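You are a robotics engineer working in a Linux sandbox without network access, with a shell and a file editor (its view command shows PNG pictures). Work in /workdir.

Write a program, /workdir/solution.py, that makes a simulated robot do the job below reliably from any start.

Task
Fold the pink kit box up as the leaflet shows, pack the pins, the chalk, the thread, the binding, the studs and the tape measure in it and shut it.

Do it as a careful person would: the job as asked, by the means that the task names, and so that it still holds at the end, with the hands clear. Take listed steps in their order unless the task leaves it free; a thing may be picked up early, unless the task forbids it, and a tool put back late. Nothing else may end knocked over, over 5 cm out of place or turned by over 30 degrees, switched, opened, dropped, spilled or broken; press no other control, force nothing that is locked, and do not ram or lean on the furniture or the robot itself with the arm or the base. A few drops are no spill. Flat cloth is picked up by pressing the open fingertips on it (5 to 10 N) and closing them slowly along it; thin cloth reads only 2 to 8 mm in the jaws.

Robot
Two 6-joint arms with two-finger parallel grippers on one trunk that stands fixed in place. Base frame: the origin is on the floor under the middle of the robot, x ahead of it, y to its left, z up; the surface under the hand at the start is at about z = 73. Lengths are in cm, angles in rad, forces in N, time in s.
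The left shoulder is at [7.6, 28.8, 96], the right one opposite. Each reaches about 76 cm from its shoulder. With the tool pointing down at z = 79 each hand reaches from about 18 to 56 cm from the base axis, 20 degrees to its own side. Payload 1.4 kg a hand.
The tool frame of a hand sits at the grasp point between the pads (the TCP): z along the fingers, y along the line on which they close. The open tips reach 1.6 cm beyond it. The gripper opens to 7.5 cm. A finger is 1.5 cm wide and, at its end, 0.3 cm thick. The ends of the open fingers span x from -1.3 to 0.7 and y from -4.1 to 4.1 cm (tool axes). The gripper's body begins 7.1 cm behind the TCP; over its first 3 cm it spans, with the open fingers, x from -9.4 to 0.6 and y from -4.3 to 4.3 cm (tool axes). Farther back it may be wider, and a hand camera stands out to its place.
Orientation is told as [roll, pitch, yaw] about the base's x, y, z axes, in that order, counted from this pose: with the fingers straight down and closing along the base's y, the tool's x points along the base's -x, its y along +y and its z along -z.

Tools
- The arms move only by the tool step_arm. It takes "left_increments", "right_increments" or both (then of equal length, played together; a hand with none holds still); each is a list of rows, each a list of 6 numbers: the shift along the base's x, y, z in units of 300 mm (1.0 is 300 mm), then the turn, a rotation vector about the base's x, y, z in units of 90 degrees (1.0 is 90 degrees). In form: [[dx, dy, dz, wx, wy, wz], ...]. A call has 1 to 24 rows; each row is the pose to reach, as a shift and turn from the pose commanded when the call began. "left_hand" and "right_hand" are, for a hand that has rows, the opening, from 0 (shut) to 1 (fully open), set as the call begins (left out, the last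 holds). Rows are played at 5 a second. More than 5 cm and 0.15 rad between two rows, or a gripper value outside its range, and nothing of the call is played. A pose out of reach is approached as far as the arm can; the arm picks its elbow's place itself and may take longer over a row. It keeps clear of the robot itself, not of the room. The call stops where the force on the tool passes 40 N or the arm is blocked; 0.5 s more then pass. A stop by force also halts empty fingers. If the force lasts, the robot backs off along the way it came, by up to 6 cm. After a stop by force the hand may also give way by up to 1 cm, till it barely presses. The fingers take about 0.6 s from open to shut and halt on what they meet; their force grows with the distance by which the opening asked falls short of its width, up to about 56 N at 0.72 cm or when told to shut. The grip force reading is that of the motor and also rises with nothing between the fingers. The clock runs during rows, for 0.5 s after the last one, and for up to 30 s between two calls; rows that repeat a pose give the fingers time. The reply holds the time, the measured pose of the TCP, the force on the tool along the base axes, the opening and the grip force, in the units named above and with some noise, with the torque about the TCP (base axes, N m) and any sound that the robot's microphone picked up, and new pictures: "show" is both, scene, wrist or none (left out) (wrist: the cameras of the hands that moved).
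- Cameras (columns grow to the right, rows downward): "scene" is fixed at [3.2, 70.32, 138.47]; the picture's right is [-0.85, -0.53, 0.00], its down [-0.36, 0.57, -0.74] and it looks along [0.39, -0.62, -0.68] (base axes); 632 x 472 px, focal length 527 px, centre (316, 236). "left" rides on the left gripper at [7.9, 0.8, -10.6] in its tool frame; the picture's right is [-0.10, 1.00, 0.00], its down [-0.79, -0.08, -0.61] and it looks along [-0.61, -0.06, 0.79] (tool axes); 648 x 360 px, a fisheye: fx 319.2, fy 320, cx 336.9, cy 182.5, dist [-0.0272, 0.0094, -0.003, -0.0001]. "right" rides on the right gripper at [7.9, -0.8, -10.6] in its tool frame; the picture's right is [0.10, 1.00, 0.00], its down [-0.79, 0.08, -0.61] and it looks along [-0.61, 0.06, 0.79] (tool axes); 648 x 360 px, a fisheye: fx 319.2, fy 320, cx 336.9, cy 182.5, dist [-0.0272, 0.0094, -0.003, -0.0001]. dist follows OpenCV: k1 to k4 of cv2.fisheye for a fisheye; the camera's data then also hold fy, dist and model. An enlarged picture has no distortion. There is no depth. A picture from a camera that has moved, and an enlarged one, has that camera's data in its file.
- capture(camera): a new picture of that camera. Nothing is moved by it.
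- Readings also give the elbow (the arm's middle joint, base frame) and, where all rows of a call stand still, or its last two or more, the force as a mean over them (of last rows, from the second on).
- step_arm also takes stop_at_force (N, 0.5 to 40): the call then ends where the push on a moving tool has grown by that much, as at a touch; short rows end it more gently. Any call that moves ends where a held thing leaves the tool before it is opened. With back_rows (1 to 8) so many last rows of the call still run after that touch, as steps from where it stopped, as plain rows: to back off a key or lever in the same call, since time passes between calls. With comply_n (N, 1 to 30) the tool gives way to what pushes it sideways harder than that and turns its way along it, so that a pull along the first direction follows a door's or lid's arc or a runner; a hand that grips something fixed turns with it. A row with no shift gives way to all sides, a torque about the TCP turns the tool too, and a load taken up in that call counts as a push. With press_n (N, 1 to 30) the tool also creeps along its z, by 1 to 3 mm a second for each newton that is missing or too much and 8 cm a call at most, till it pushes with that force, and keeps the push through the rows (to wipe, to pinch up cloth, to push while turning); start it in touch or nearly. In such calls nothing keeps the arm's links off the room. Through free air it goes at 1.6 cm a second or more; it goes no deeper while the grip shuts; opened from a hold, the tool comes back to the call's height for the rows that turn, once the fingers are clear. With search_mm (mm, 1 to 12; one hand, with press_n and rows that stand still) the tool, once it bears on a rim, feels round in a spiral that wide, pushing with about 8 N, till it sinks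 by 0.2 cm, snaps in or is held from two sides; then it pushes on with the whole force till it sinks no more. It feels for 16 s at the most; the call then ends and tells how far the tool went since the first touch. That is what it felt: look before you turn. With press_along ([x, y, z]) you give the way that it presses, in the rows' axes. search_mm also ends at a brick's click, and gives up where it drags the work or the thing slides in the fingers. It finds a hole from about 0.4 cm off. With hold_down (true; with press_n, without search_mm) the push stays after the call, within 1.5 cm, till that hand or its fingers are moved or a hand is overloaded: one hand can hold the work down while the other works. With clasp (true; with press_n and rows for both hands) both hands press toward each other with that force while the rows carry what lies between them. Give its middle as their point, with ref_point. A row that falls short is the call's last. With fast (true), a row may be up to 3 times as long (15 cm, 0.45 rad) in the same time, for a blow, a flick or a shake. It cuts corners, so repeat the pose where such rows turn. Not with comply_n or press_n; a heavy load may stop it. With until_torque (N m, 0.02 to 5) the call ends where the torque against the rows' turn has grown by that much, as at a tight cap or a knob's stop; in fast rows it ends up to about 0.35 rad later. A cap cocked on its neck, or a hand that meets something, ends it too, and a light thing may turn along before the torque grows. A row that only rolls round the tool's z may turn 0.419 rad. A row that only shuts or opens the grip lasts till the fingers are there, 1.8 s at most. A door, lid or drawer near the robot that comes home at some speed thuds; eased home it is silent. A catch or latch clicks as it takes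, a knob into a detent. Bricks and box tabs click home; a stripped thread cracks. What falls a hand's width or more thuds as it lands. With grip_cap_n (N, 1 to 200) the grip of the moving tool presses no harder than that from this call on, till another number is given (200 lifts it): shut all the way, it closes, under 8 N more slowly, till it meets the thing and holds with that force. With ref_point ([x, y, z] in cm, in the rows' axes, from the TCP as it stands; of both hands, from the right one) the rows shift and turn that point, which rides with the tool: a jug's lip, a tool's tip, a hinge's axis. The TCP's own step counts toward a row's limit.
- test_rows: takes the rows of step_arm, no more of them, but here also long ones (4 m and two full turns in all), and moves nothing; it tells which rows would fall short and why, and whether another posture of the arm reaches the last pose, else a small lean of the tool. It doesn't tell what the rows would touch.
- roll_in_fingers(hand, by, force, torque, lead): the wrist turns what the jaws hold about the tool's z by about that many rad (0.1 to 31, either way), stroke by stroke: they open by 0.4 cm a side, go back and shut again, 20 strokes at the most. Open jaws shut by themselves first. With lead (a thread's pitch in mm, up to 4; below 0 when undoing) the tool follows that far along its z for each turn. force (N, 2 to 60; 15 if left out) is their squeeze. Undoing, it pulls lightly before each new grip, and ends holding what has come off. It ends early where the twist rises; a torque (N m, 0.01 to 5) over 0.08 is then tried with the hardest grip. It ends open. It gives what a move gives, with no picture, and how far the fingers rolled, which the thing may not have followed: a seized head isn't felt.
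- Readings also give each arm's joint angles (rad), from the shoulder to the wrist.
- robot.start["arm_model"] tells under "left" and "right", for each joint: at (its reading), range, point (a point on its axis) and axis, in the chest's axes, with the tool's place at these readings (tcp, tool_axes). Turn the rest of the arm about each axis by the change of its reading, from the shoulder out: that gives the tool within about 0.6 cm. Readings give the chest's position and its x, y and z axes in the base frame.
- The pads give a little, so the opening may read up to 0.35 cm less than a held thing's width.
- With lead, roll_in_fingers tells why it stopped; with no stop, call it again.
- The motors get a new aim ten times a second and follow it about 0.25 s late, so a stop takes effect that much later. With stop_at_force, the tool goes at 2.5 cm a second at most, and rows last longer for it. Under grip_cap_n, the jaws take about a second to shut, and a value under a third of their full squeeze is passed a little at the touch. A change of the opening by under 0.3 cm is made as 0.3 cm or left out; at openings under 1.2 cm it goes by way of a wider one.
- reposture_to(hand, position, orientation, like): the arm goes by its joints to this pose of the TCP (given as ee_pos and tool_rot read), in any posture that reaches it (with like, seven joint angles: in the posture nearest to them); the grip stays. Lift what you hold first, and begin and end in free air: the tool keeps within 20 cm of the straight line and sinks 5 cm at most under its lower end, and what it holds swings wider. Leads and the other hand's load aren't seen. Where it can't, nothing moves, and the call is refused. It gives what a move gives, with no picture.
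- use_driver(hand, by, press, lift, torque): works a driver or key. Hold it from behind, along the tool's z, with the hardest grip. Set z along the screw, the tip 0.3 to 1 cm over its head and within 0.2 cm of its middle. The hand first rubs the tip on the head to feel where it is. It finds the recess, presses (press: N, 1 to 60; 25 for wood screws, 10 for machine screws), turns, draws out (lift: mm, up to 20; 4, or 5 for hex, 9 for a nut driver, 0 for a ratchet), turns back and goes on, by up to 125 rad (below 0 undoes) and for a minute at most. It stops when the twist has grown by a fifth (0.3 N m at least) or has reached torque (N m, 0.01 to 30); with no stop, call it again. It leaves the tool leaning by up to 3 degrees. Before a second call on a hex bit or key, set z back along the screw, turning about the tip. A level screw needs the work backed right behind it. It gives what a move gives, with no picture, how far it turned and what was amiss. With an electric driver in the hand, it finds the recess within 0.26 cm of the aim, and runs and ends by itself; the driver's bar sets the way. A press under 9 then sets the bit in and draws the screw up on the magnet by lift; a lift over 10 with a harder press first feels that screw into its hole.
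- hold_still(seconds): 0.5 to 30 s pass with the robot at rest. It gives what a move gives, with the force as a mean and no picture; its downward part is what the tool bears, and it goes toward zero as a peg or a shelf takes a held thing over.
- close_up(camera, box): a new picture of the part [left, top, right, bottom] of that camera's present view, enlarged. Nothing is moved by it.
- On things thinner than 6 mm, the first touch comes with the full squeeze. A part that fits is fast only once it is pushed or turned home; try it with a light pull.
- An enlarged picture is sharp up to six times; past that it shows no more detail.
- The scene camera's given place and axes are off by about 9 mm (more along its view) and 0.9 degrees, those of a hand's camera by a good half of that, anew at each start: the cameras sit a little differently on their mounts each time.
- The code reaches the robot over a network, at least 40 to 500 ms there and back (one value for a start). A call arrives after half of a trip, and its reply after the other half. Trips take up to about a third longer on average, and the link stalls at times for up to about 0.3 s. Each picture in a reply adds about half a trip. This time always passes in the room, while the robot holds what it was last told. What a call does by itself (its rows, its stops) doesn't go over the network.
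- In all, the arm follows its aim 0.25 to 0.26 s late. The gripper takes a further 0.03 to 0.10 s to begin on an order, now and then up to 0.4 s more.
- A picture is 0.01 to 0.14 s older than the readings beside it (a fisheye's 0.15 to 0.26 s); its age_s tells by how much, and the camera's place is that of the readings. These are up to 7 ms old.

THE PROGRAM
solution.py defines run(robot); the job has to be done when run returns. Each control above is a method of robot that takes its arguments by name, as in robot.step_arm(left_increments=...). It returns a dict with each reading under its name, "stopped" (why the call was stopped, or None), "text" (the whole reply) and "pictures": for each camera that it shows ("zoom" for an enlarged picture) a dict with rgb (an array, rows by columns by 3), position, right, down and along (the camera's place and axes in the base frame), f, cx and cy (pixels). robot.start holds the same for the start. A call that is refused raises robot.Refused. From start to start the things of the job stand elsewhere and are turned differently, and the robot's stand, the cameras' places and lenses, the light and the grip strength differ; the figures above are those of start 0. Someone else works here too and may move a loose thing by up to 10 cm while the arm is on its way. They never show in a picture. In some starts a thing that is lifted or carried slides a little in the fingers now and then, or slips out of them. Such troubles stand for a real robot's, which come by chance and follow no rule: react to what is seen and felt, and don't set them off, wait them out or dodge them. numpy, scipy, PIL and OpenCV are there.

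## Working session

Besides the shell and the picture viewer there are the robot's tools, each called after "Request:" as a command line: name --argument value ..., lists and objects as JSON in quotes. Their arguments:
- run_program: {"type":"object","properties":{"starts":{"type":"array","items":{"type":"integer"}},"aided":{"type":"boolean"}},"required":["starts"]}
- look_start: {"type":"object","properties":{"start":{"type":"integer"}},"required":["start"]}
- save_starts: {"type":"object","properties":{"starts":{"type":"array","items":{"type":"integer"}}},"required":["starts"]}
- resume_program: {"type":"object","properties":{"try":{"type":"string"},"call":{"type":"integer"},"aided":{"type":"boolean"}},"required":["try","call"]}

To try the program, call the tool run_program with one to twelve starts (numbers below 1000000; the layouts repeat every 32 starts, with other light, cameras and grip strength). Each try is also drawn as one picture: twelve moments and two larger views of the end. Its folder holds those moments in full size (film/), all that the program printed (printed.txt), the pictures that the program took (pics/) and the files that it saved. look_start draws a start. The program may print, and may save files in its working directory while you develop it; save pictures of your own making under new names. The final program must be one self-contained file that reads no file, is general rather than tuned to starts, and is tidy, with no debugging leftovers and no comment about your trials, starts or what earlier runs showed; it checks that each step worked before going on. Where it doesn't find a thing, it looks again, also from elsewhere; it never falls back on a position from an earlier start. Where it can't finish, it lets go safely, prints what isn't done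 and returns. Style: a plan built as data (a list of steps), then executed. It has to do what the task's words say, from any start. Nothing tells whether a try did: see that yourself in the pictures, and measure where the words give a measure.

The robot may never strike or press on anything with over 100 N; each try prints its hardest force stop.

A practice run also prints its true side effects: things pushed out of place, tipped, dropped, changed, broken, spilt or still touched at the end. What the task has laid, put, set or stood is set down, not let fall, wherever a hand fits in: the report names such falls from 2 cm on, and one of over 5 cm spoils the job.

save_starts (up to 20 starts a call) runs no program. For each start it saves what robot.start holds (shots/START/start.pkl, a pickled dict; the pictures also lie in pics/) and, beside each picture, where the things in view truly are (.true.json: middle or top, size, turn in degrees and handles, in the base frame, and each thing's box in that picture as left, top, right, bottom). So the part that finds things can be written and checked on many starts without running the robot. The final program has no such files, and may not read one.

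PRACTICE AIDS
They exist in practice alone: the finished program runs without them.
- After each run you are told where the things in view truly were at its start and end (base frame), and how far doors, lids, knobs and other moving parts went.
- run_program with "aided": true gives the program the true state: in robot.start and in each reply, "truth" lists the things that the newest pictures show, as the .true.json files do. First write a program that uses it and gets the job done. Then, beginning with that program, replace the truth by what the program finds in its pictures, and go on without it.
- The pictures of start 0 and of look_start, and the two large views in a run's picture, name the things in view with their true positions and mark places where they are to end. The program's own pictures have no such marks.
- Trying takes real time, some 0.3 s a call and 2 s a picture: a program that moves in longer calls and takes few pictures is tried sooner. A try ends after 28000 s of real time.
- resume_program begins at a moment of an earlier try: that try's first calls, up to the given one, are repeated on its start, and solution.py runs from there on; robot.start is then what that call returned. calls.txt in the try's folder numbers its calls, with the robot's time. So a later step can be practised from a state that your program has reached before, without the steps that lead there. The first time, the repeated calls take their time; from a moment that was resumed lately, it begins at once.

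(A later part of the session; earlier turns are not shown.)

```bash
cd /workdir; cat dev/lib.py
```

```text
import numpy as np, cv2, pickle, re
from PIL import Image
from scipy.spatial.transform import Rotation as Rot
np.set_printoptions(precision=2,suppress=True,linewidth=200)
DOWN=np.diag([-1.,1.,-1.])
Z=np.array([0,0,1.])
def unit(v):
    v=np.asarray(v,float); return v/np.linalg.norm(v)
def rot(axis,deg): return Rot.from_rotvec(unit(axis)*np.radians(deg)).as_matrix()
def rv(R): return Rot.from_matrix(R).as_rotvec()
def frame(z,x):
    z=unit(z); x=np.asarray(x,float); x=unit(x-z*(x@z)); return np.stack([x,np.cross(z,x),z],1)
class Quit(Exception): pass
def run(robot):
    try: main(Rig(robot))
    except Quit: print('QUIT')
class Rig:
    def __init__(s,robot):
        s.r=robot; s.eye='left'; s.last=robot.start; s.cmd={}; s.truth={}; s.log=[]
        s.note(robot.start)
        if 'left_ee_pos' not in robot.start: s.note(robot.hold_still(seconds=.5))
        for h in('left','right'): s.cmd[h]=s.pose(h)
    def note(s,r):
        for t in r.get('truth',[]): s.truth[t['name'].replace('pink kit box ','')]=dict(t,at=r.get('time',s.last.get('time')))
        if 'left_ee_pos' in r: s.last=r
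        return r
    def pose(s,h):
        return np.array(s.last[h+'_ee_pos']),Rot.from_euler('xyz',s.last[h+'_tool_rot']).as_matrix()@DOWN
    def force(s,h): return np.array(s.last.get(h+'_mean force',s.last[h+'_wrist_force']))
    def move(s,left=None,right=None,step=4.0,turn=0.13,grips={},show='none',hold=0,**kw):
        ways={h:w for h,w in(('left',left),('right',right)) if w is not None}
        n=max(len(w) for w in ways.values()); s.eye=list(ways)[0]
        rows={h:[] for h in ways}; cur={h:s.cmd[h] for h in ways}
        for i in range(n):
            tg={h:w[min(i,len(w)-1)] for h,w in ways.items()}
            k=max(max(np.linalg.norm(tg[h][0]-cur[h][0])/step,np.linalg.norm(rv(tg[h][1]@cur[h][1].T))/turn) for h in ways)
            k=max(1,int(np.ceil(k)))
            for h in ways:
                w=rv(tg[h][1]@cur[h][1].T)
                for j in range(1,k+1): rows[h].append((cur[h][0]+(tg[h][0]-cur[h][0])*j/k,Rot.from_rotvec(w*j/k).as_matrix()@cur[h][1]))
            cur=tg
        for h in ways: rows[h]+=[rows[h][-1]]*hold
        N=len(next(iter(rows.values())))
        for h in ways:
            m=[min(margin(h,*x),clear(h,*x)+.2) for x in rows[h]]
            if min(m)<0.0: print('LIMIT',h,rows[h][int(np.argmin(m))][0],ik(h,*rows[h][int(np.argmin(m))]),clear(h,*rows[h][int(np.argmin(m))])); raise Quit
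        for a in range(0,N,24):
            args=dict(kw)
            for h in ways:
                p0,R0=s.cmd[h]
                args[h+'_increments']=[[float(v) for v in np.r_[(p-p0)/30,rv(R@R0.T)/(np.pi/2)]] for p,R in rows[h][a:a+24]]
                if h in grips: args[h+'_hand']=grips[h]
            r=s.note(s.r.step_arm(show=show if a+24>=N else 'none',**args))
            if r['stopped']:
                print('STOP',r['stopped'])
                old=dict(s.cmd)
                for h in('left','right'): s.cmd[h]=s.pose(h)
                if 'held thing' not in r['stopped']: raise Quit
                for h in old:
                    if h not in ways: s.move(**{h:[old[h]]},step=1.5)
                i=a+int(re.search(r'row (\d+)',r['stopped']).group(1))-1
                return s.move(**{h:rows[h][i:] for h in ways},step=step,turn=turn,show=show,**kw)
            for h in ways: s.cmd[h]=rows[h][a:a+24][-1]
            s.log.append((dict(s.cmd),{k:v for k,v in r.items() if k not in("pictures","text")},dict(s.truth))); pickle.dump(s.log,open('log.pkl','wb'))
            if 'short' in r['text']: print([l for l in r['text'].split('\n') if 'short' in l]); raise Quit
            for l in r['text'].split('\n'):
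                if 'sound' in l or 'click' in l: print('   >>',l)
        return r
    def go(s,h,p=None,R=None,grip=None,**kw):
        p=s.cmd[h][0] if p is None else np.array(p,float); R=s.cmd[h][1] if R is None else R
        return s.move(**{h:[(p,R)]},grips={} if grip is None else {h:grip},**kw)
    def zoom(s,P,size,name=None,cam='scene'):
        p=s.r.capture(camera='scene')['pictures']['scene']
        q=np.array(P)-p['position']; d=q@p['along']
        u=p['cx']+p['f']*q@p['right']/d; v=p['cy']+p['f']*q@p['down']/d
        w=min(315,p['f']*size/2/d); hh=min(235,w*.75)
        u=np.clip(u,w,632-w); v=np.clip(v,hh,472-hh)
        r=s.note(s.r.close_up(camera='scene',box=[int(u-w),int(v-hh),int(u+w),int(v+hh)]))
        z=r['pictures']['zoom']
        if name: Image.fromarray(z['rgb']).save(name+'.png')
        return z
    def angles(s):
        return ' '.join(f"{''.join(w[0] for w in k.split())}={t['now']:.0f}{'' if t.get('at') and t['at']>s.last['time']-1.5 else '?'}" for k,t in s.truth.items() if 'now' in t and abs(t['now'])>0.5 and (not hasattr(s,'only') or any(o in k for o in s.only)))
    def box(s):
        b=s.truth['pink kit box']; return np.array(b['centre']),rot(Z,b['yaw'])
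    def say(s,tag,h):
        b=s.truth.get('pink kit box',{})
        print(f"{s.last['time']:.1f}",tag,h[0],'p',s.pose(h)[0],'cmd-p',s.cmd[h][0]-s.pose(h)[0],'F',s.force(h),'w',s.last[h+'_grip_width'],'|',b.get('centre'),b.get('yaw'),b.get('tilt'),s.angles())
LIM=np.array([[-2.58,3.02],[-1.536,2.059],[0.035,3.054],[-1.536,1.536],[0.035,3.107],[-2.059,2.059]])
def ik(h,p,R):
    sg=1 if h=='left' else -1
    W=p-16.65*R[:,2]-4.35*R[:,0]-[6,30*sg,96]
    a=np.arctan2(W[1],W[0]); e=np.array([np.cos(a),np.sin(a),0]); n=np.cross(Z,e)
    z=R[:,2]; u=unit(z-n*(z@n)); q=W-7.4*u; r,zz=q@e-2.0,q[2]; D=np.hypot(r,zz)
    L1,L2=26.4,25.22
    if D>L1+L2-.01 or D<3: return np.full(6,9.)+D-L1-L2
    up=np.arctan2(zz,r)+np.arccos((L1*L1+D*D-L2*L2)/(2*L1*D))
    fo=np.arctan2(zz-L1*np.sin(up),r-L1*np.cos(up)); pu=np.arctan2(u[2],u@e)
    if pu>1.6: pu-=2*np.pi
    x0=np.cross(n,u); y0=np.cross(z,x0)
    return np.array([-sg*a,np.pi/2-up,0.24+up-fo,fo-pu-0.24,np.pi/2+sg*np.arcsin(z@n),-sg*np.arctan2(R[:,0]@y0,R[:,0]@x0)])
def margin(h,p,R):
    q=ik(h,np.asarray(p,float),R); return np.minimum(q-LIM[:,0],LIM[:,1]-q).min()
def wz(g,h,name,box=(150,40,510,240)):
    r=g.note(g.r.close_up(camera=h,box=list(box))); Image.fromarray(r['pictures']['zoom']['rgb']).save(name+'.png')
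def chain(h,q):
    sg=1 if h=='left' else -1
    a=-sg*q[0]; e=np.array([np.cos(a),np.sin(a),0]); n=np.cross(Z,e)
    d=lambda t:e*np.cos(t)+Z*np.sin(t)
    up=np.pi/2-q[1]; fo=up+.24-q[2]; pu=fo-.24-q[3]; b=sg*(q[4]-np.pi/2); r=-sg*q[5]
    P1=np.array([6,30*sg,96.]); P2=P1+2*e; P3=P2+26.4*d(up); P4=P3+25.22*d(fo); u=d(pu); P5=P4+7.4*u
    z=u*np.cos(b)+n*np.sin(b); x0=np.cross(n,u); y0=np.cross(z,x0); x=x0*np.cos(r)+y0*np.sin(r)
    R=np.stack([x,np.cross(z,x),z],1); p=P5+16.65*z+4.35*x
    return p,R,np.array([P1,P2,P3,P4,P5,P5]),np.array([-sg*Z,n,n,n,-sg*x0,-sg*z])
def jac(h,q,at=None):
    p,R,P,A=chain(h,q); p=p if at is None else at
    return np.vstack([np.cross(A,(p-P)/100).T,A.T])
KP=np.array([80,80,80,10,10,10.])
def lean(h,p,R,at,F):
    q=ik(h,p,R)
    if q[0]>8: return p,R
    d=jac(h,q,at)[:3].T@np.array(F,float)/KP; off=np.linalg.norm(chain(h,q+d)[0]-p)
    return chain(h,q+d*min(1,8.3/max(off,1e-6)))[:2]
def upd(g): g.note(g.r.capture(camera=g.eye))
class Crease:
    def __init__(s,h,o,out,side=1,psi=0):
        s.h,s.o,s.out,s.side,s.psi=h,np.array(o,float),unit(out),side,psi
    def R0(s,t):
        t=np.radians(t); return frame(-Z*np.cos(t)-s.out*np.sin(t),s.side*np.cross(Z,s.out))
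    def tip(s,u,v,t,off=0,F=0,H=0,share=0):
        R=s.R0(t)@rot([0,1,0],s.psi); at=s.o+s.out*u+Z*v; y=R[:,1]*np.sign(R[:,1]@s.out)
        return lean(s.h,at-y*off-1.6*R[:,2],R,at-2*share*y*off,-F*Z-H*s.out)
    def grip(s,a,r,F=0):
        R0=s.R0(90-a); R=R0@rot([0,1,0],s.psi); o=s.o+.15*Z
        return lean(s.h,o-r*R0[:,2]-1.6*R[:,2],R,o,-F*Z)
def hinge(g,h,xy,out,test,psis=(0,),off=0):
    c,B=g.box(); c[2]=73.0; best=None
    for psi in psis:
        for side in(1,-1):
            k=Crease(h,c+B@[*xy,0]+off*side*np.cross(Z,B@[*out,0]),B@[*out,0],side,psi); m=min(ease(h,*p) for p in test(k))
            if best is None or m>best[0]: best=m,k
        if best[0]>.08: break
    print('margin',round(best[0],2),best[1].side,best[1].psi); return best[1]
def span(L,d,th,t):
    th,t=np.radians([th,t]); return d*np.cos(t)+L*np.cos(th-t)+.15*np.sin(th-t)
def stick(L,d,h,t):
    t=np.radians(t); return np.degrees(t+np.arcsin(np.clip((h+d*np.sin(t))/L,-1,1)))
def tell(g,k,tag,look=True):
    if look: upd(g)
    p,R=g.pose(k.h); w=g.last[k.h+'_grip_width']; y=R[:,1]*np.sign(R[:,1]@k.out); a=p+1.6*R[:,2]-y*w/2-k.o; b=g.truth['pink kit box']
    print(g.last['time'],tag,f'u={a@k.out:.2f} v={a[2]:.2f} t={np.degrees(np.arcsin(y[2])):.0f} w={w} G={g.last[k.h+"_grasp_force"]} Fo={g.force(k.h)@k.out:.1f} Fz={g.force(k.h)[2]:.1f}','|',b['centre'][:2],b['yaw'],g.angles())
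def pinch(g,h,xy,out,L,rest=0,d=1.2,top=42,F=20,cap=8,H=3,off=0):
    k=hinge(g,h,xy,out,lambda k:[k.tip(-d,.3,-t,-3,f) for t in(0,top) for f in(0,F)],off=off)
    w1=span(L,d,rest,0); w=min(7.5,w1+1.3); u=w1-d+.8-w; hh=L*np.sin(np.radians(rest))
    fly(g,h,k.tip(u,9,2.5,-w/2),w/7.5)
    g.move(**{h:[k.tip(u,1.2,2.5,-w/2)]})
    g.move(**{h:[k.tip(u,.3,2.5,-w/2),k.tip(u,.3,2.5,-w/2,8,share=.5)]},step=.5,hold=1)
    g.move(**{h:[k.tip(-d,.3,2.5,-w1/2,8,share=.5)]},hold=2,grips={h:(w1-.05)/7.5},grip_cap_n=20)
    g.move(**{h:[k.tip(-d,.3,2.5,-w1/2,F,H,share=.4)]},step=.8)
    g.move(**{h:[k.tip(-d,.3,2.5,-w1/2,F,H,share=.4)]},hold=2,grips={h:(w1-2.5)/7.5},grip_cap_n=cap); tell(g,k,'squeeze')
    g.move(**{h:[k.tip(-d,.3,-t,-span(L,d,stick(L,d,hh,t),t)/2,F,H) for t in np.linspace(0,top,8)]},hold=1); tell(g,k,'rolled')
    g.move(**{h:[k.tip(-d,.3,-top,-3.4,F*.6)]},hold=1,grips={h:6.8/7.5})
    g.move(**{h:[k.tip(-d,.3,-top,-3.4),k.tip(-d-1.5,2,-top,-3.4),k.tip(0,8,0)]},step=2); tell(g,k,'let')
def grab(g,h,xy,out,L,rest,to,t0=40,w=2.8,off=0):
    k=hinge(g,h,xy,out,lambda k:[k.tip(L+1.5,3,t0,w/2)]+[k.grip(a,2.6,f) for a in(90-t0,90,to) for f in(0,5)],(0,10,-10,20,-20,30,-30),off)
    ue,ve=L*np.cos(np.radians(rest)),L*np.sin(np.radians(rest)); vo=max(.45+.75*abs(np.sin(np.radians(k.psi))),ve-2.2*np.cos(np.radians(t0))); uo=ue-(ve-vo)*np.tan(np.radians(t0))+.15
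    k.r=L-(ve-vo)/np.cos(np.radians(t0))-.3
    fly(g,h,k.tip(ue+1.8,8,0,w/2),w/7.5); g.move(**{h:[k.tip(ue+1.8,4,t0,w/2)]})
    g.move(**{h:[k.tip(ue+1.8,vo+.8,t0,w/2)]})
    g.move(**{h:[k.tip(ue+1.2,vo,t0,w/2),k.tip(uo,vo,t0,w/2)]},step=.7,hold=1); tell(g,k,'under')
    g.move(**{h:[k.tip(uo,vo,t0,.7)]},grips={h:1.4/7.5},grip_cap_n=40,hold=1); tell(g,k,'near')
    g.move(**{h:[k.tip(uo,vo+.3,t0,.15)]},grips={h:0},hold=4); tell(g,k,'grip')
    g.move(**{h:[k.grip(90-t0,k.r,4)]},step=.6,hold=1); tell(g,k,'align')
    if to>90-t0: g.move(**{h:[k.grip(a,k.r,5) for a in np.linspace(90-t0,to,14)]},hold=1); tell(g,k,'over')
    return k
def drop(g,k,to,back=90,L=4.82):
    h=k.h
    g.move(**{h:[k.grip(a,k.r,3) for a in np.linspace(to,back,7)]},hold=1)
    g.move(**{h:[k.grip(back,k.r)]},grips={h:.4},hold=2)
    g.move(**{h:[k.grip(back,L+3)]}); tell(g,k,'clear')
def carry(g,k,to,c1,yaw1,back=90):
    h=k.h
    g.move(**{h:[k.grip(a,k.r,3) for a in np.linspace(to,back,7)]},hold=1); upd(g)
    c,B=g.box(); c[2]=73; y0=g.truth['pink kit box']['yaw']; o=B.T@(k.o-c); out=B.T@k.out; ways=[]
    for s in np.linspace(0,1,8)[1:]:
        Bs=rot(Z,y0+s*(yaw1-y0)); k.o=c+s*(np.r_[c1,73]-c)+Bs@o; k.out=Bs@out; ways.append(k.grip(back,k.r+.15))
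    g.move(**{h:ways},step=2,hold=1); drop(g,k,back,back)
def hold(g,h,at,R,F=18):
    p=at-1.6*R[:,2]
    g.move(**{h:[(p+[0,0,8],R)]},grips={h:0}); g.move(**{h:[(p+[0,0,1.2],R)]})
    g.move(**{h:[(p,R),lean(h,p,R,at,[0,0,-F])]},step=.5,hold=1)
def now(g,name): return g.truth[name]['now']
def flap(g,h,xy,out,L,name,to,need=20,d=1.2,off=0):
    rest=0
    for i in range(3):
        pinch(g,h,xy,out,L,rest,d,off=off); rest=sum(now(g,n) for n in name.split('+'))
        if rest>=need: break
    return grab(g,h,xy,out,L,rest,to,off=off*.6)
def dwell(g,s): g.note(g.r.hold_still(seconds=s))
def state(g,tag,*hs):
    upd(g); b=g.truth['pink kit box']; print(g.last['time'],tag,*[f'{h[0]}F{g.force(h)} w={g.last[h+"_grip_width"]}' for h in hs],b['centre'],b['yaw'],b['tilt'],g.angles())
def leaning(az,tilt,roll):
    e=rot(Z,az)@[1,0,0]; z=-Z*np.cos(np.radians(tilt))+e*np.sin(np.radians(tilt)); return frame(z,-e)@rot(Z,roll)
def holder(g,h,xy,az,tilt,roll,F=22):
    c,B=g.box(); c[2]=73.3; at=c+B@[*xy,0]; R=leaning(az,tilt,roll); p=at-1.6*R[:,2]
    fly(g,h,(p+[0,0,9],R),0); g.move(**{h:[(p+[0,0,1.4],R)]})
    g.move(**{h:[(p+[0,0,.2],R),lean(h,p,R,at,[0,0,-F])]},step=.6,hold=1); g.held=h,p,R,at
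def unhold(g,park=None):
    h,p,R,at=g.held; g.move(**{h:[(p,R),(p+[0,0,9],R)]},step=2)
    if park is not None: g.go(h,park,DOWN)
def ear(g,h,sx,sy,side,to=145,r=3.2,depth=2.6,wait=10):
    c,B=g.box(); c[2]=73.15; a=np.radians(side)
    up=B@[sx*np.cos(a),0,np.sin(a)]; inn=B@[-sx*np.sin(a),0,np.cos(a)]; fw=B@[0,sy,0]; o=c+B@[sx*10.65,sy*7.82,0]
    def P(psi,s,z=0):
        d=fw*np.cos(np.radians(psi))+inn*np.sin(np.radians(psi)); return o+d*r+up*(4.64-depth+1.6+z),frame(-up,s*d)
    m,s=max((min(ease(h,*P(x,s)) for x in(0,35,70,105,to)),s) for s in(1,-1)); print('margin',m)
    fly(g,h,P(0,s,5),.4); g.move(**{h:[P(0,s)]},step=1.5)
    g.move(**{h:[P(0,s)]},grips={h:0},grip_cap_n=25,hold=4); state(g,'grip',h)
    g.move(**{h:[P(x,s) for x in np.linspace(0,to,20)]},hold=1); dwell(g,wait); state(g,'over',h)
    g.move(**{h:[P(x,s) for x in np.linspace(to,.56*to,9)]},hold=1)
    g.move(**{h:[P(.56*to,s)]},grips={h:.3},hold=2); g.move(**{h:[P(.56*to,s,6)]}); state(g,'clear',h)
_S=np.array([(0,4,.4,1.6),(-1,4,-3,2.5),(-.8,4.7,-5.9,2.8),(-4.6,4.4,-4.8,2.7),(-7.9,4.95,-6.65,2.5)])
SPH=np.r_[_S,_S*[1,-1,1,1],[(-4.35,0,-9,4.5),(-4.35,0,-13,3.3),(-4.35,0,-16.65,3.4),(8.6,.8,-12.4,2.2),(4.8,0,-12.4,1.7),(1,0,-13,1.8)]]
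def balls(h,p,R): return p+(SPH[:,:3]*[1,1 if h=='left' else -1,1])@R.T
def clear(h,p,R):
    Q=balls(h,p,R); q=np.abs(Q-[0,0,82.8])-[15.4,43,3]; d=np.linalg.norm(np.maximum(q,0),axis=-1)+np.minimum(q.max(-1),0)
    q=np.stack([np.hypot(Q[:,0]-7,abs(Q[:,1])-30)-5.8,np.abs(Q[:,2]-96)-10],-1); d2=np.linalg.norm(np.maximum(q,0),axis=-1)+np.minimum(q.max(-1),0)
    return (np.minimum(d,d2)-SPH[:,3]).min()
def ease(h,p,R): return min(margin(h,p,R),clear(h,p,R)/10-.03)
def fly(g,h,pose,grip=None,floor=79.5):
    q0,q1=ik(h,*g.cmd[h]),ik(h,*pose)
    def line(a,b): n=int(abs(b-a).max()/.1)+1; return [chain(h,a+(b-a)*s)[:2] for s in np.linspace(0,1,n+1)[1:]]
    def high(q,r,z):
        sg=1 if h=='left' else -1; e=rot(Z,-sg*np.degrees(q[0]))@[1,0,0]; v=ik(h,np.array([6,30*sg,z])+e*r,frame(-Z,-e)); v[5]=q[5]; return v
    low=lambda w:(balls(h,*w)[:,2]-SPH[:,3]).min(); floor=min(floor,low(g.cmd[h]),low(pose))-.3; need=min(2,clear(h,*g.cmd[h]),clear(h,*pose))-.2
    for via in[[]]+[[high((q0+q1)/2,r,z)] for r,z in((30,88),(30,94))]+[[high(q0,r,z),high(q1,r,z)] for r,z in((30,88),(30,94),(26,98))]:
        qs=[q0]+via+[q1]; way=sum((line(a,b) for a,b in zip(qs,qs[1:])),[])
        if all(clear(h,*w)>need and low(w)>floor for w in way): break
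    else: print('NO WAY',h); raise Quit
    g.move(**{h:way},grips={} if grip is None else {h:grip})
def wake(g,cmd=None):
    for c in('left','right','scene'): g.note(g.r.capture(camera=c))
    g.note(g.r.hold_still(seconds=.5))
    for h in('left','right'): g.cmd[h]=g.pose(h) if cmd is None else (np.array(cmd[h][0]),np.array(cmd[h][1]))
    print('wake',[g.cmd[h][0]-g.pose(h)[0] for h in g.cmd])
def e2(a): a=np.radians(a); return np.array([np.cos(a),np.sin(a)])
def at2(k,uv,t,off=0,F=(0,0)):
    R=k.R0(t)@rot([0,1,0],k.psi); at=k.o+k.out*uv[0]+Z*uv[1]; y=R[:,1]*np.sign(R[:,1]@k.out)
    return lean(k.h,at-y*off-1.6*R[:,2],R,at,k.out*F[0]+Z*F[1])
def raise_front(g,k):
    h=k.h; k.o=k.o-k.out*5.48
    def W(phi,a,f): return at2(k,np.array([0,.15])+4.82*e2(phi)+.66*e2((phi+a)/2)+k.r*e2(a),90-a,0,f*e2(phi+90))
    g.move(**{h:[W(phi,a,f) for phi,a,f in zip(np.linspace(0,90,12),np.linspace(50,100,12),[0,3]+[5]*10)]},hold=2); state(g,'raised',h); dwell(g,8); state(g,'held',h)
    g.move(**{h:[W(phi,a,f) for phi,a,f in zip(np.linspace(90,52,6),np.linspace(100,72,6),np.linspace(5,0,6))]},hold=1)
    g.move(**{h:[W(52,72,0)]},grips={h:.4},hold=2); p,R=g.cmd[h]; g.go(h,p-5*R[:,2]); state(g,'let',h)
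def roll_over(g,k):
    h=k.h; w=3.9; k.psi=0
    g.move(**{h:[at2(k,(7.5,13),0,-w/2),at2(k,(7.5,7.2),0,-w/2)]},grips={h:w/7.5})
    g.move(**{h:[at2(k,(4.5,7.4),0,-w/2),at2(k,(2,8),0,-w/2,(-2,0)),at2(k,(0,8),0,-w/2,(-3,0)),at2(k,(-1.2,7.6),0,-w/2,(-4,-2))]},step=1,hold=1); tell(g,k,'push')
    g.move(**{h:[at2(k,(-2.1,6.5),0,-w/2,(-2,-5)),at2(k,(-2.3,5),0,-w/2,(0,-6))]},step=.8,hold=1); tell(g,k,'flat')
    for u,v,w in((-2.3,3.8,3.4),(-1.9,3,2.7),(-1.3,2.2,1.9),(-.8,2,0)):
        g.move(**{h:[at2(k,(u,v),0,-max(w,1)/2,(0,-6 if w else -3))]},grips={h:w/7.5},grip_cap_n=200,step=.4,hold=2 if w else 6); tell(g,k,'close')
    def P(v,b,F=0):
        R=k.R0(0)@rot([0,1,0],b); p=k.o-.33*k.out+Z*v-1.6*R[:,2]
        return lean(h,p,R,p-9.4*R[:,0]-6.6*R[:,2],-F*Z)
    g.move(**{h:[P(2.8,0)]},grips={h:0},grip_cap_n=12,hold=3); tell(g,k,'eased')
    g.move(**{h:[P(2.8,24)]},hold=1); tell(g,k,'pitched')
    for F,cap in((20,12),(28,8),(31,8),(31,5),(31,14),(31,8)):
        g.move(**{h:[P(1.5,24,F)]},grips={h:0},grip_cap_n=cap,hold=12,step=.5); tell(g,k,'press%d %d'%(F,cap))
    g.move(**{h:[P(2.5,24)]},hold=1); tell(g,k,'up')
    g.move(**{h:[P(2.5,24)]},grips={h:.4},hold=2); tell(g,k,'open')
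    g.move(**{h:[P(7,24)]}); tell(g,k,'done')
# ---- box model
PANELS={'floor':(None,None,None,(-10.65,10.65,-8.16,8.16)),
 'front wall':('floor',(0,-8.16),(0,-1),(-10.8,10.8,-12.98,-8.16)),
 'wall top':('front wall',(0,-12.98),(0,-1),(-10.3,10.3,-13.64,-12.98)),
 'inner wall':('wall top',(0,-13.64),(0,-1),(-10.2,10.2,-18.26,-13.64)),
 'back wall':('floor',(0,8.16),(0,1),(-10.68,10.68,8.16,12.98)),
 'lid':('back wall',(0,12.98),(0,1),(-10.2,10.2,12.98,28.22)),
 'lid flap':('lid',(0,28.22),(0,1),(-9.4,9.4,28.22,32.14))}
for _s,_n in((-1,'left'),(1,'right')):
    PANELS[_n+' side']=('floor',(_s*10.65,0),(_s,0),(*sorted((_s*10.65,_s*15.47)),-7.85,7.85))
    PANELS[_n+' front ear']=(_n+' side',(_s*13,-7.82),(0,-1),(*sorted((_s*10.93,_s*15.29)),-13.8,-7.82))
    PANELS[_n+' back ear']=(_n+' side',(_s*13,7.82),(0,1),(*sorted((_s*10.93,_s*15.29)),7.82,13.33))
    PANELS[_n+' lid wing']=('lid',(_s*10.2,20.5),(_s,0),(*sorted((_s*10.2,_s*14.22)),14.5,27.5))
def placed(ang,c=(0,0,73.15),B=np.eye(3)):
    T={}
    for n,(par,o,out,_) in PANELS.items():
        if par is None: T[n]=B,np.array(c,float); continue
        R,t=T[par]; H=rot(np.cross([*out,0],Z),ang.get(n,0)); o=np.array([*o,0.]); T[n]=R@H,t+R@(o-H@o)
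    return T
def gap(P,T,skip=()):
    best=np.full(P.shape[:-1],99.)
    for n,(R,t) in T.items():
        if n in skip: continue
        x0,x1,y0,y1=PANELS[n][3]; q=np.abs((P-t)@R-[(x0+x1)/2,(y0+y1)/2,0])-[(x1-x0)/2,(y1-y0)/2,.15]
        best=np.minimum(best,np.linalg.norm(np.maximum(q,0),axis=-1))
    return best
def hull(h,w,above=2.5):
    P=[]
    for u in(1,2,3,4,5,5.8,6.65,7.8):
        if u<above: continue
        x=np.interp(u,(0,1.05,3.25,5.2,6.2,6.65),(-.65,-1.35,-3.35,-5.35,-7.35,-9.4))
        P+=[(a,s*(w/2+y),1.6-u,0) for a in np.linspace(x,.6,int((.6-x)/1.6)+2) for s in(1,-1) for y in(0,.25+.344*min(u,6.7))]
    P+=[(a,b,1.6-u,0) for a in np.linspace(-9.4,.6,7) for b in np.linspace(-4.4,4.4,5) for u in(8.4,10.3)]
    P+=[(-4.4,0,1.6-u,3) for u in(13,16,19,22)]+[(a,.4 if h=='left' else -.4,-12.2,.7) for a in(0,1.5,3,4.5,6)]+[(8.3,.8 if h=='left' else -.8,-12,2)]
    return np.array(P)
def room(h,pose,w,T,skip=(),above=2.5):
    H=hull(h,w,above); P=pose[0]+H[:,:3]@pose[1].T
    return (np.minimum(gap(P,T,skip),P[:,2]-73)-H[:,3]).min()
def model(g,**over):
    c,B=g.box(); c[2]=73.15; a={n:g.truth[n]['now'] for n in PANELS if n in g.truth and 'now' in g.truth[n]}; a.update({k.replace('_',' '):v for k,v in over.items()})
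    return placed(a,c,B)
def skeleton(h,pose):
    J=chain(h,ik(h,*pose))[2]; return np.r_[balls(h,*pose),np.linspace(J[2],J[3],7),[(J[3]+J[4])/2]]
RAD=np.r_[SPH[:,3],np.full(8,3.6)]
def apart(a,b):
    return (np.linalg.norm(skeleton(*a[:2])[:,None]-skeleton(*b[:2]),axis=-1)-RAD[:,None]-RAD).min()
def hold_at(g,h,xy,F=15,others=(),w=0,z=73.3):
    c,B=g.box(); c[2]=z; at=c+B@[*xy,0]; T=model(g); opts=[]; o='left' if h=='right' else 'right'
    for az in range(0,360,15):
        for tilt in(15,25,35,45):
            for roll in range(-180,180,30):
                R=leaning(az,tilt,roll); p=at-1.6*R[:,2]; m=min(ease(h,p,R),ease(h,p+9*Z,R))
                if m>.1: opts.append((m,az,tilt,roll,p,R))
    best=None
    for m,az,tilt,roll,p,R in opts:
        sc=min(m*5,1.5)
        if best and sc<=best[0]: continue
        sc=min(sc,room(h,(p,R),w,T)*1.3)
        if best and sc<=best[0]: continue
        sc=min([sc]+[apart((h,(p,R),w),(o,x,4))/6 for x in others])-tilt/300
        if best is None or sc>best[0]: best=sc,az,tilt,roll,p,R
    print('holder',np.round(best[:4],2)); p,R=best[4:]
    fly(g,h,(p+9*Z,R),w/7.5,82); g.move(**{h:[(p+1.4*Z,R)]})
    g.move(**{h:[(p+.2*Z,R),lean(h,p,R,at,[0,0,-F])]},step=.6,hold=1); g.held=h,p,R,at
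def ear(g,h,sx,sy,side,to=155,r=4.3,depth=2.2,wait=15,hold=None):
    c,B=g.box(); c[2]=73.15; a=np.radians(side)
    up=B@[sx*np.cos(a),0,np.sin(a)]; inn=B@[-sx*np.sin(a),0,np.cos(a)]; fw=B@[0,sy,0]; o=c+B@[sx*10.65,sy*7.82,0]
    def P(psi,s,z=0):
        d=fw*np.cos(np.radians(psi))+inn*np.sin(np.radians(psi)); return o+d*r+up*(4.64-depth+1.6+z),frame(-up,s*d)
    m,s=max((min(ease(h,*P(x,s)) for x in(0,35,70,105,to)),s) for s in(1,-1)); print('margin',round(m,2),'side',s)
    if s>0: to=min(to,148); r=4.7
    if hold: hold_at(g,'right',hold,10,[P(x,s) for x in(0,50,100,to)])
    fly(g,h,P(0,s,5),.4); g.move(**{h:[P(0,s)]},step=1.5)
    g.move(**{h:[P(0,s)]},grips={h:0},grip_cap_n=25,hold=4); state(g,'grip',h)
    g.move(**{h:[P(x,s) for x in np.linspace(0,to,20)]},hold=1); dwell(g,wait); state(g,'over',h)
    g.move(**{h:[P(x,s) for x in np.linspace(to,.58*to,9)]},hold=1)
    g.move(**{h:[P(.58*to,s)]},grips={h:.3},hold=2); g.move(**{h:[P(.58*to,s,6)]}); state(g,'clear',h)
    if hold: unhold(g)
def slide(g,h,xy,out,c1,yaw1,a=90,r=2.4):
    upd(g); c,B=g.box(); c[2]=73; y0=g.truth['pink kit box']['yaw']; y0+=360*round((yaw1-y0)/360)
    def way(k):
        W=[]
        for s in np.linspace(0,1,12):
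            Bs=rot(Z,y0+s*(yaw1-y0)); W.append(Crease(h,c+s*(np.r_[c1,73]-c)+Bs@[*xy,0],Bs@[*out,0],k.side,k.psi).grip(a,r))
        return W
    k=hinge(g,h,xy,out,way,(0,10,-10,20,-20,30,-30)); W=way(k)
    fly(g,h,(W[0][0]+5*Z,W[0][1]),.45); g.move(**{h:[W[0]]},step=1.5); g.move(**{h:[W[0]]},grips={h:0},grip_cap_n=40,hold=4)
    g.move(**{h:W},step=2,hold=2); g.truth['pink kit box']=dict(centre=[*c1,73.1],yaw=yaw1,tilt=0); g.move(**{h:[W[-1]]},grips={h:.4},hold=2); g.move(**{h:[(W[-1][0]+6*Z,W[-1][1])]}); state(g,'slid',h)
def wallgrip(g,h,xy,out,psis,r=2.6,L=4.82,cap=40,F=0):
    k=hinge(g,h,xy,out,lambda k:[k.grip(90,r),k.grip(90,r+6)],psis); k.r=r; P=k.grip(90,r)
    fly(g,h,(P[0]+5*Z,P[1]),.45); g.move(**{h:[P]},step=1.5); g.move(**{h:[P]},grips={h:0},grip_cap_n=cap,hold=4)
    if F: g.move(**{h:[k.grip(90,r,F)]},step=1)
    return k
def edge(th,beta=None):
    b=np.interp(th,(0,60,105,180),(0,48,90,90)) if beta is None else beta
    return np.array([8.16,.15])+4.82*e2(b)+15.24*e2(th)
def lift(g,h,to=58,x=0,f=90):
    k=hinge(g,h,(x,28.22),(0,1),lambda k:[k.grip(f,2),k.grip(f,8)]); k.o=k.o-28.22*k.out
    W=lambda th,r=1.9:at2(k,edge(th)+r*e2(th+f),90-f-th)
    fly(g,h,W(0,7),.45); g.move(**{h:[W(0)]},step=1.5); g.move(**{h:[W(0)]},grips={h:0},grip_cap_n=40,hold=4)
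    g.move(**{h:[W(t) for t in np.linspace(0,to,12)]},hold=1); state(g,'lifted',h); dwell(g,15)
    g.move(**{h:[W(t) for t in np.linspace(to,.45*to,6)]},hold=1)
    g.move(**{h:[W(.45*to)]},grips={h:.4},hold=2); p,R=g.cmd[h]; g.go(h,p-5*R[:,2]); state(g,'let',h); k.o=k.o-x*np.cross(k.out,Z); return k
def push(g,k,th0):
    h=k.h
    def W(th,back=0,F=0,D=None):
        t=np.interp(th,(16,40,100,180),(15,25,35,10)); a=max(th,109-t); D=D or np.interp(th,(16,25,85,120),(4.5,5.7,3.4,4))
        return at2(k,edge(th)-D*e2(a)+(.4+back)*e2(a-90),t,0,(0,-F))
    def sweep(a,b,D0=None,D1=None):
        n=int(abs(b-a)/4)+2; g.move(**{h:[W(t,D=D0 and D0+(D1-D0)*i/(n-1)) for i,t in enumerate(np.linspace(a,b,n))]},hold=1,step=1); state(g,'at%d'%b,h)
    P=W(th0,1.5); p,R=g.cmd[h]; g.move(**{h:[(p+[0,0,3],R),(P[0]+[0,0,14]+2*k.out,P[1]),(P[0]+[0,0,4]+k.out,P[1])]},grips={h:0}); g.move(**{h:[P]})
    sweep(th0,120); dwell(g,10); sweep(120,88,4,6)
    _,p,R,at=g.held; g.move(right=[(p,R),(p-5*R[:,2],R)],step=2); state(g,'alone',h)
    c,B=g.box(); c[2]=73; j=Crease('right',c+B@[4,-8.31,0],-k.out,-1,0)
    H=lambda u,v,t=50:at2(j,(u,v),t)
    g.move(right=[H(3,9),H(2,3.9)]); g.move(right=[H(.8,3.9),H(.2,3.9)],step=.7,hold=1); tell(g,j,'hook')
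    tuck(g,k,j)
def tuck(g,k,jb,f0=57,s=2.5,rho=2.7):
    c,B=g.box(); c[2]=73; j=Crease('right',c+B@[1,0,0],B@[0,-1,0],-1,0); h='left'
    def Wl(th,F=0,Fb=0):
        b=np.interp(th,(0,60,105,180),(0,48,90,90)); tip=np.array([8.16,.15])+4.82*e2(b)+6.3*e2(th)+.4*e2(th-90)
        t=min(52,np.degrees(np.arccos((8.55-tip[0])/7.5))) if th>120 else 52
        return at2(k,tip,t,-3.75,F*e2(th+90)+[-Fb,0])
    p,R=g.cmd[h]; g.move(left=[(p+5*k.out-Z,R),Wl(58)],step=2); g.move(left=[Wl(58)],grips={h:1},hold=2)
    g.move(left=[Wl(t,np.interp(t,(65,100),(0,4))) for t in np.linspace(58,135,20)],hold=1); state(g,'135',h)
    g.move(left=[Wl(t,4) for t in np.linspace(135,153,5)],hold=1); state(g,'153',h); tell(g,k,'L',0); g.zoom([30,8,80],32,'z1')
    g.move(right=[at2(jb,(4,5),50),at2(jb,(8,14),30)],step=2); state(g,'free',h)
    E=lambda a:e2(90-a); N=lambda a:e2(180-a)
    C=lambda l:np.array([-8.3,4.95])+15.24*E(l)
    U=lambda l:C(l)-s*E(l)+.15*N(l)
    def top(l,t,w,up=0,F=0): return at2(j,U(l)+up*N(l),t,-w/2,-F*N(l))
    def both(l,f,rho):
        a,b=U(l),C(l)+rho*E(l+f)+.15*N(l+f); w=np.linalg.norm(b-a); F=max(0,f-f0)*.1/rho
        return at2(j,b,np.degrees(np.arctan2(a[1]-b[1],b[0]-a[0])),w/2,-F*N(l+f)),w,F*N(l+f)[0]
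    p,R=top(54,15,7.5); g.move(right=[(p+3*Z+6*j.out,R),(p+3*Z,R),(p,R)],grips={'right':1})
    g.move(right=[top(l,np.interp(l,(54,68),(15,9)),7.5,0,np.interp(l,(58,68),(0,2.5))) for l in np.linspace(54,66,4)],step=1.5,hold=1); state(g,'captured','right'); g.zoom([30,8,80],32,'z2')
    for l,f,rho in((66,50,3.5),(66,64,3.2),(66,78,2.7),(66,92,2.3),(67,105,2.1),(73,104,2.1),(79,103,2.1)):
        P,w,F=both(l,f,rho); servo(g,'right',P,1,grips={'right':w/7.5},grip_cap_n=200); tell(g,j,'fold %d %d w%.2f'%(l,f,w),0); state(g,'','left')
        if l in(67,79): g.zoom([30,8,80],32,'z3%d'%l)
    g.move(right=[top(79,5,w,0,1)],step=.5,hold=1); state(g,'let','right')
    g.move(right=[top(l,0,w+2,0,3) for l in(80,84,88,91)]+[top(91,0,w+2,0,7)],grips={'right':(w+2)/7.5},step=.6,hold=3); state(g,'home','right'); dwell(g,10)
    p,R=g.cmd[h]; g.move(right=[top(91,0,w+2),top(91,0,w+2,8)],left=[(p+k.out+2*Z,R),(p+4*k.out+8*Z,R)],step=1.5,hold=1); state(g,'up','right')
    for i in range(2): dwell(g,30); state(g,'later')
    g.zoom([30,8,76],32,'z4')
def iron(g,k,a0,to,wait,L,r=2.4):
    h=k.h
    def T(a,t,w,lift=0,F=0): return at2(k,np.array([0,.15])+r*e2(a)+(.15+lift)*e2(a-90),t,w/2,F*e2(a+90))
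    t0=90-a0
    g.move(**{h:[T(a0,t0,1.2,0,4)]},grips={h:1.2/7.5},hold=2); tell(g,k,'loose')
    g.move(**{h:[T(a0,t0+18,2,0,4)]},grips={h:2/7.5},hold=1); tell(g,k,'roll')
    g.move(**{h:[T(a0,t0+32,3.2,0,4),T(a0,-5,3.2,0,4)]},grips={h:3.2/7.5},hold=1); tell(g,k,'rolled')
    g.move(**{h:[T(a,-5,3.2,0,6) for a in np.linspace(a0,to,5)]+[T(to,-5,3.2,0,12)]},step=.5,hold=1); tell(g,k,'flat'); dwell(g,wait)
    g.move(**{h:[T(to,-5,3.2,0,4),T(150,-5,3.2,.3),T(130,-5,3.2,.6),T(110,-5,3.2,1)]},step=.7,grips={h:3.2/7.5}); p,R=g.cmd[h]; g.go(h,p+5*Z); tell(g,k,'off')
SLOTS={'pins':(-6.2,3.4),'chalk':(0,3.4),'thread':(6.1,3.4),'binding':(-6.3,-3),'studs':(-.4,-3),'tape measure':(5.9,-3)}
def pack(g,n):
    h='right'; t=g.truth[n]; c,B=g.box(); c[2]=73.3; P=np.array([*t['centre'][:2],73.9]); best=None
    for s1 in(0,180):
        for s2 in(90,-90):
            for psi in(0,6,12):
                def pose(P,yaw):
                    R0=frame(-Z,rot(Z,yaw)@[1,0,0]); R=R0@rot([0,1,0],-psi); return P+1.0*R0[:,0]+.6*Z-1.6*R[:,2],R
                a=pose(P,t['yaw']+s1); b=pose(c+B@[*SLOTS[n],0],g.truth['pink kit box']['yaw']+s2)
                m=min(ease(h,p+z*Z,R) for p,R in(a,b) for z in(0,7)); sc=min(m,.15)-psi/300
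                if best is None or sc>best[0]: best=sc,a,b,psi
    _,a,b,psi=best; print(n,'margin',round(_,2),psi,'room',room(h,b,4.5,model(g),('floor',),1).round(1))
    fly(g,h,(a[0]+6*Z,a[1]),6.6/7.5); g.move(right=[a],step=1.5,hold=1); g.move(right=[a],grips={h:0},grip_cap_n=20,hold=5); w=g.last['right_grip_width']
    g.move(right=[(a[0]+7*Z,a[1])]); fly(g,h,(b[0]+7*Z,b[1])); g.move(right=[(b[0]+.4*Z,b[1])],step=1.5,hold=1); print(' w',w,'err',g.pose(h)[0]-b[0],g.force(h))
    g.move(right=[(b[0]+.3*Z,b[1])],grips={h:(w+.9)/7.5},hold=2); g.move(right=[(b[0]+7*Z,b[1])])
def state(g,tag,*hs):
    upd(g); g.note(g.r.capture(camera='scene')); g.note(g.r.capture(camera='right')); b=g.truth['pink kit box']; print(g.last['time'],tag,*[f'{h[0]}F{g.force(h)} w={g.last[h+"_grip_width"]}' for h in hs],b['centre'],b['yaw'],b['tilt'],g.angles())
def servo(g,h,P,n=3,tol=.12,**kw):
    dp,dr=getattr(g,'trim',(np.zeros(3),np.zeros(3)))
    for i in range(n):
        g.move(**{h:[(P[0]+dp,Rot.from_rotvec(dr).as_matrix()@P[1])]},step=.5,hold=1,**kw); kw={}
        p,R=g.pose(h); e=P[0]-p; er=rv(P[1]@R.T); print('    e',e,np.degrees(er))
        if np.linalg.norm(e)<tol: break
        dp=dp+.7*e; dr=dr+.7*er
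    g.trim=dp,dr
```

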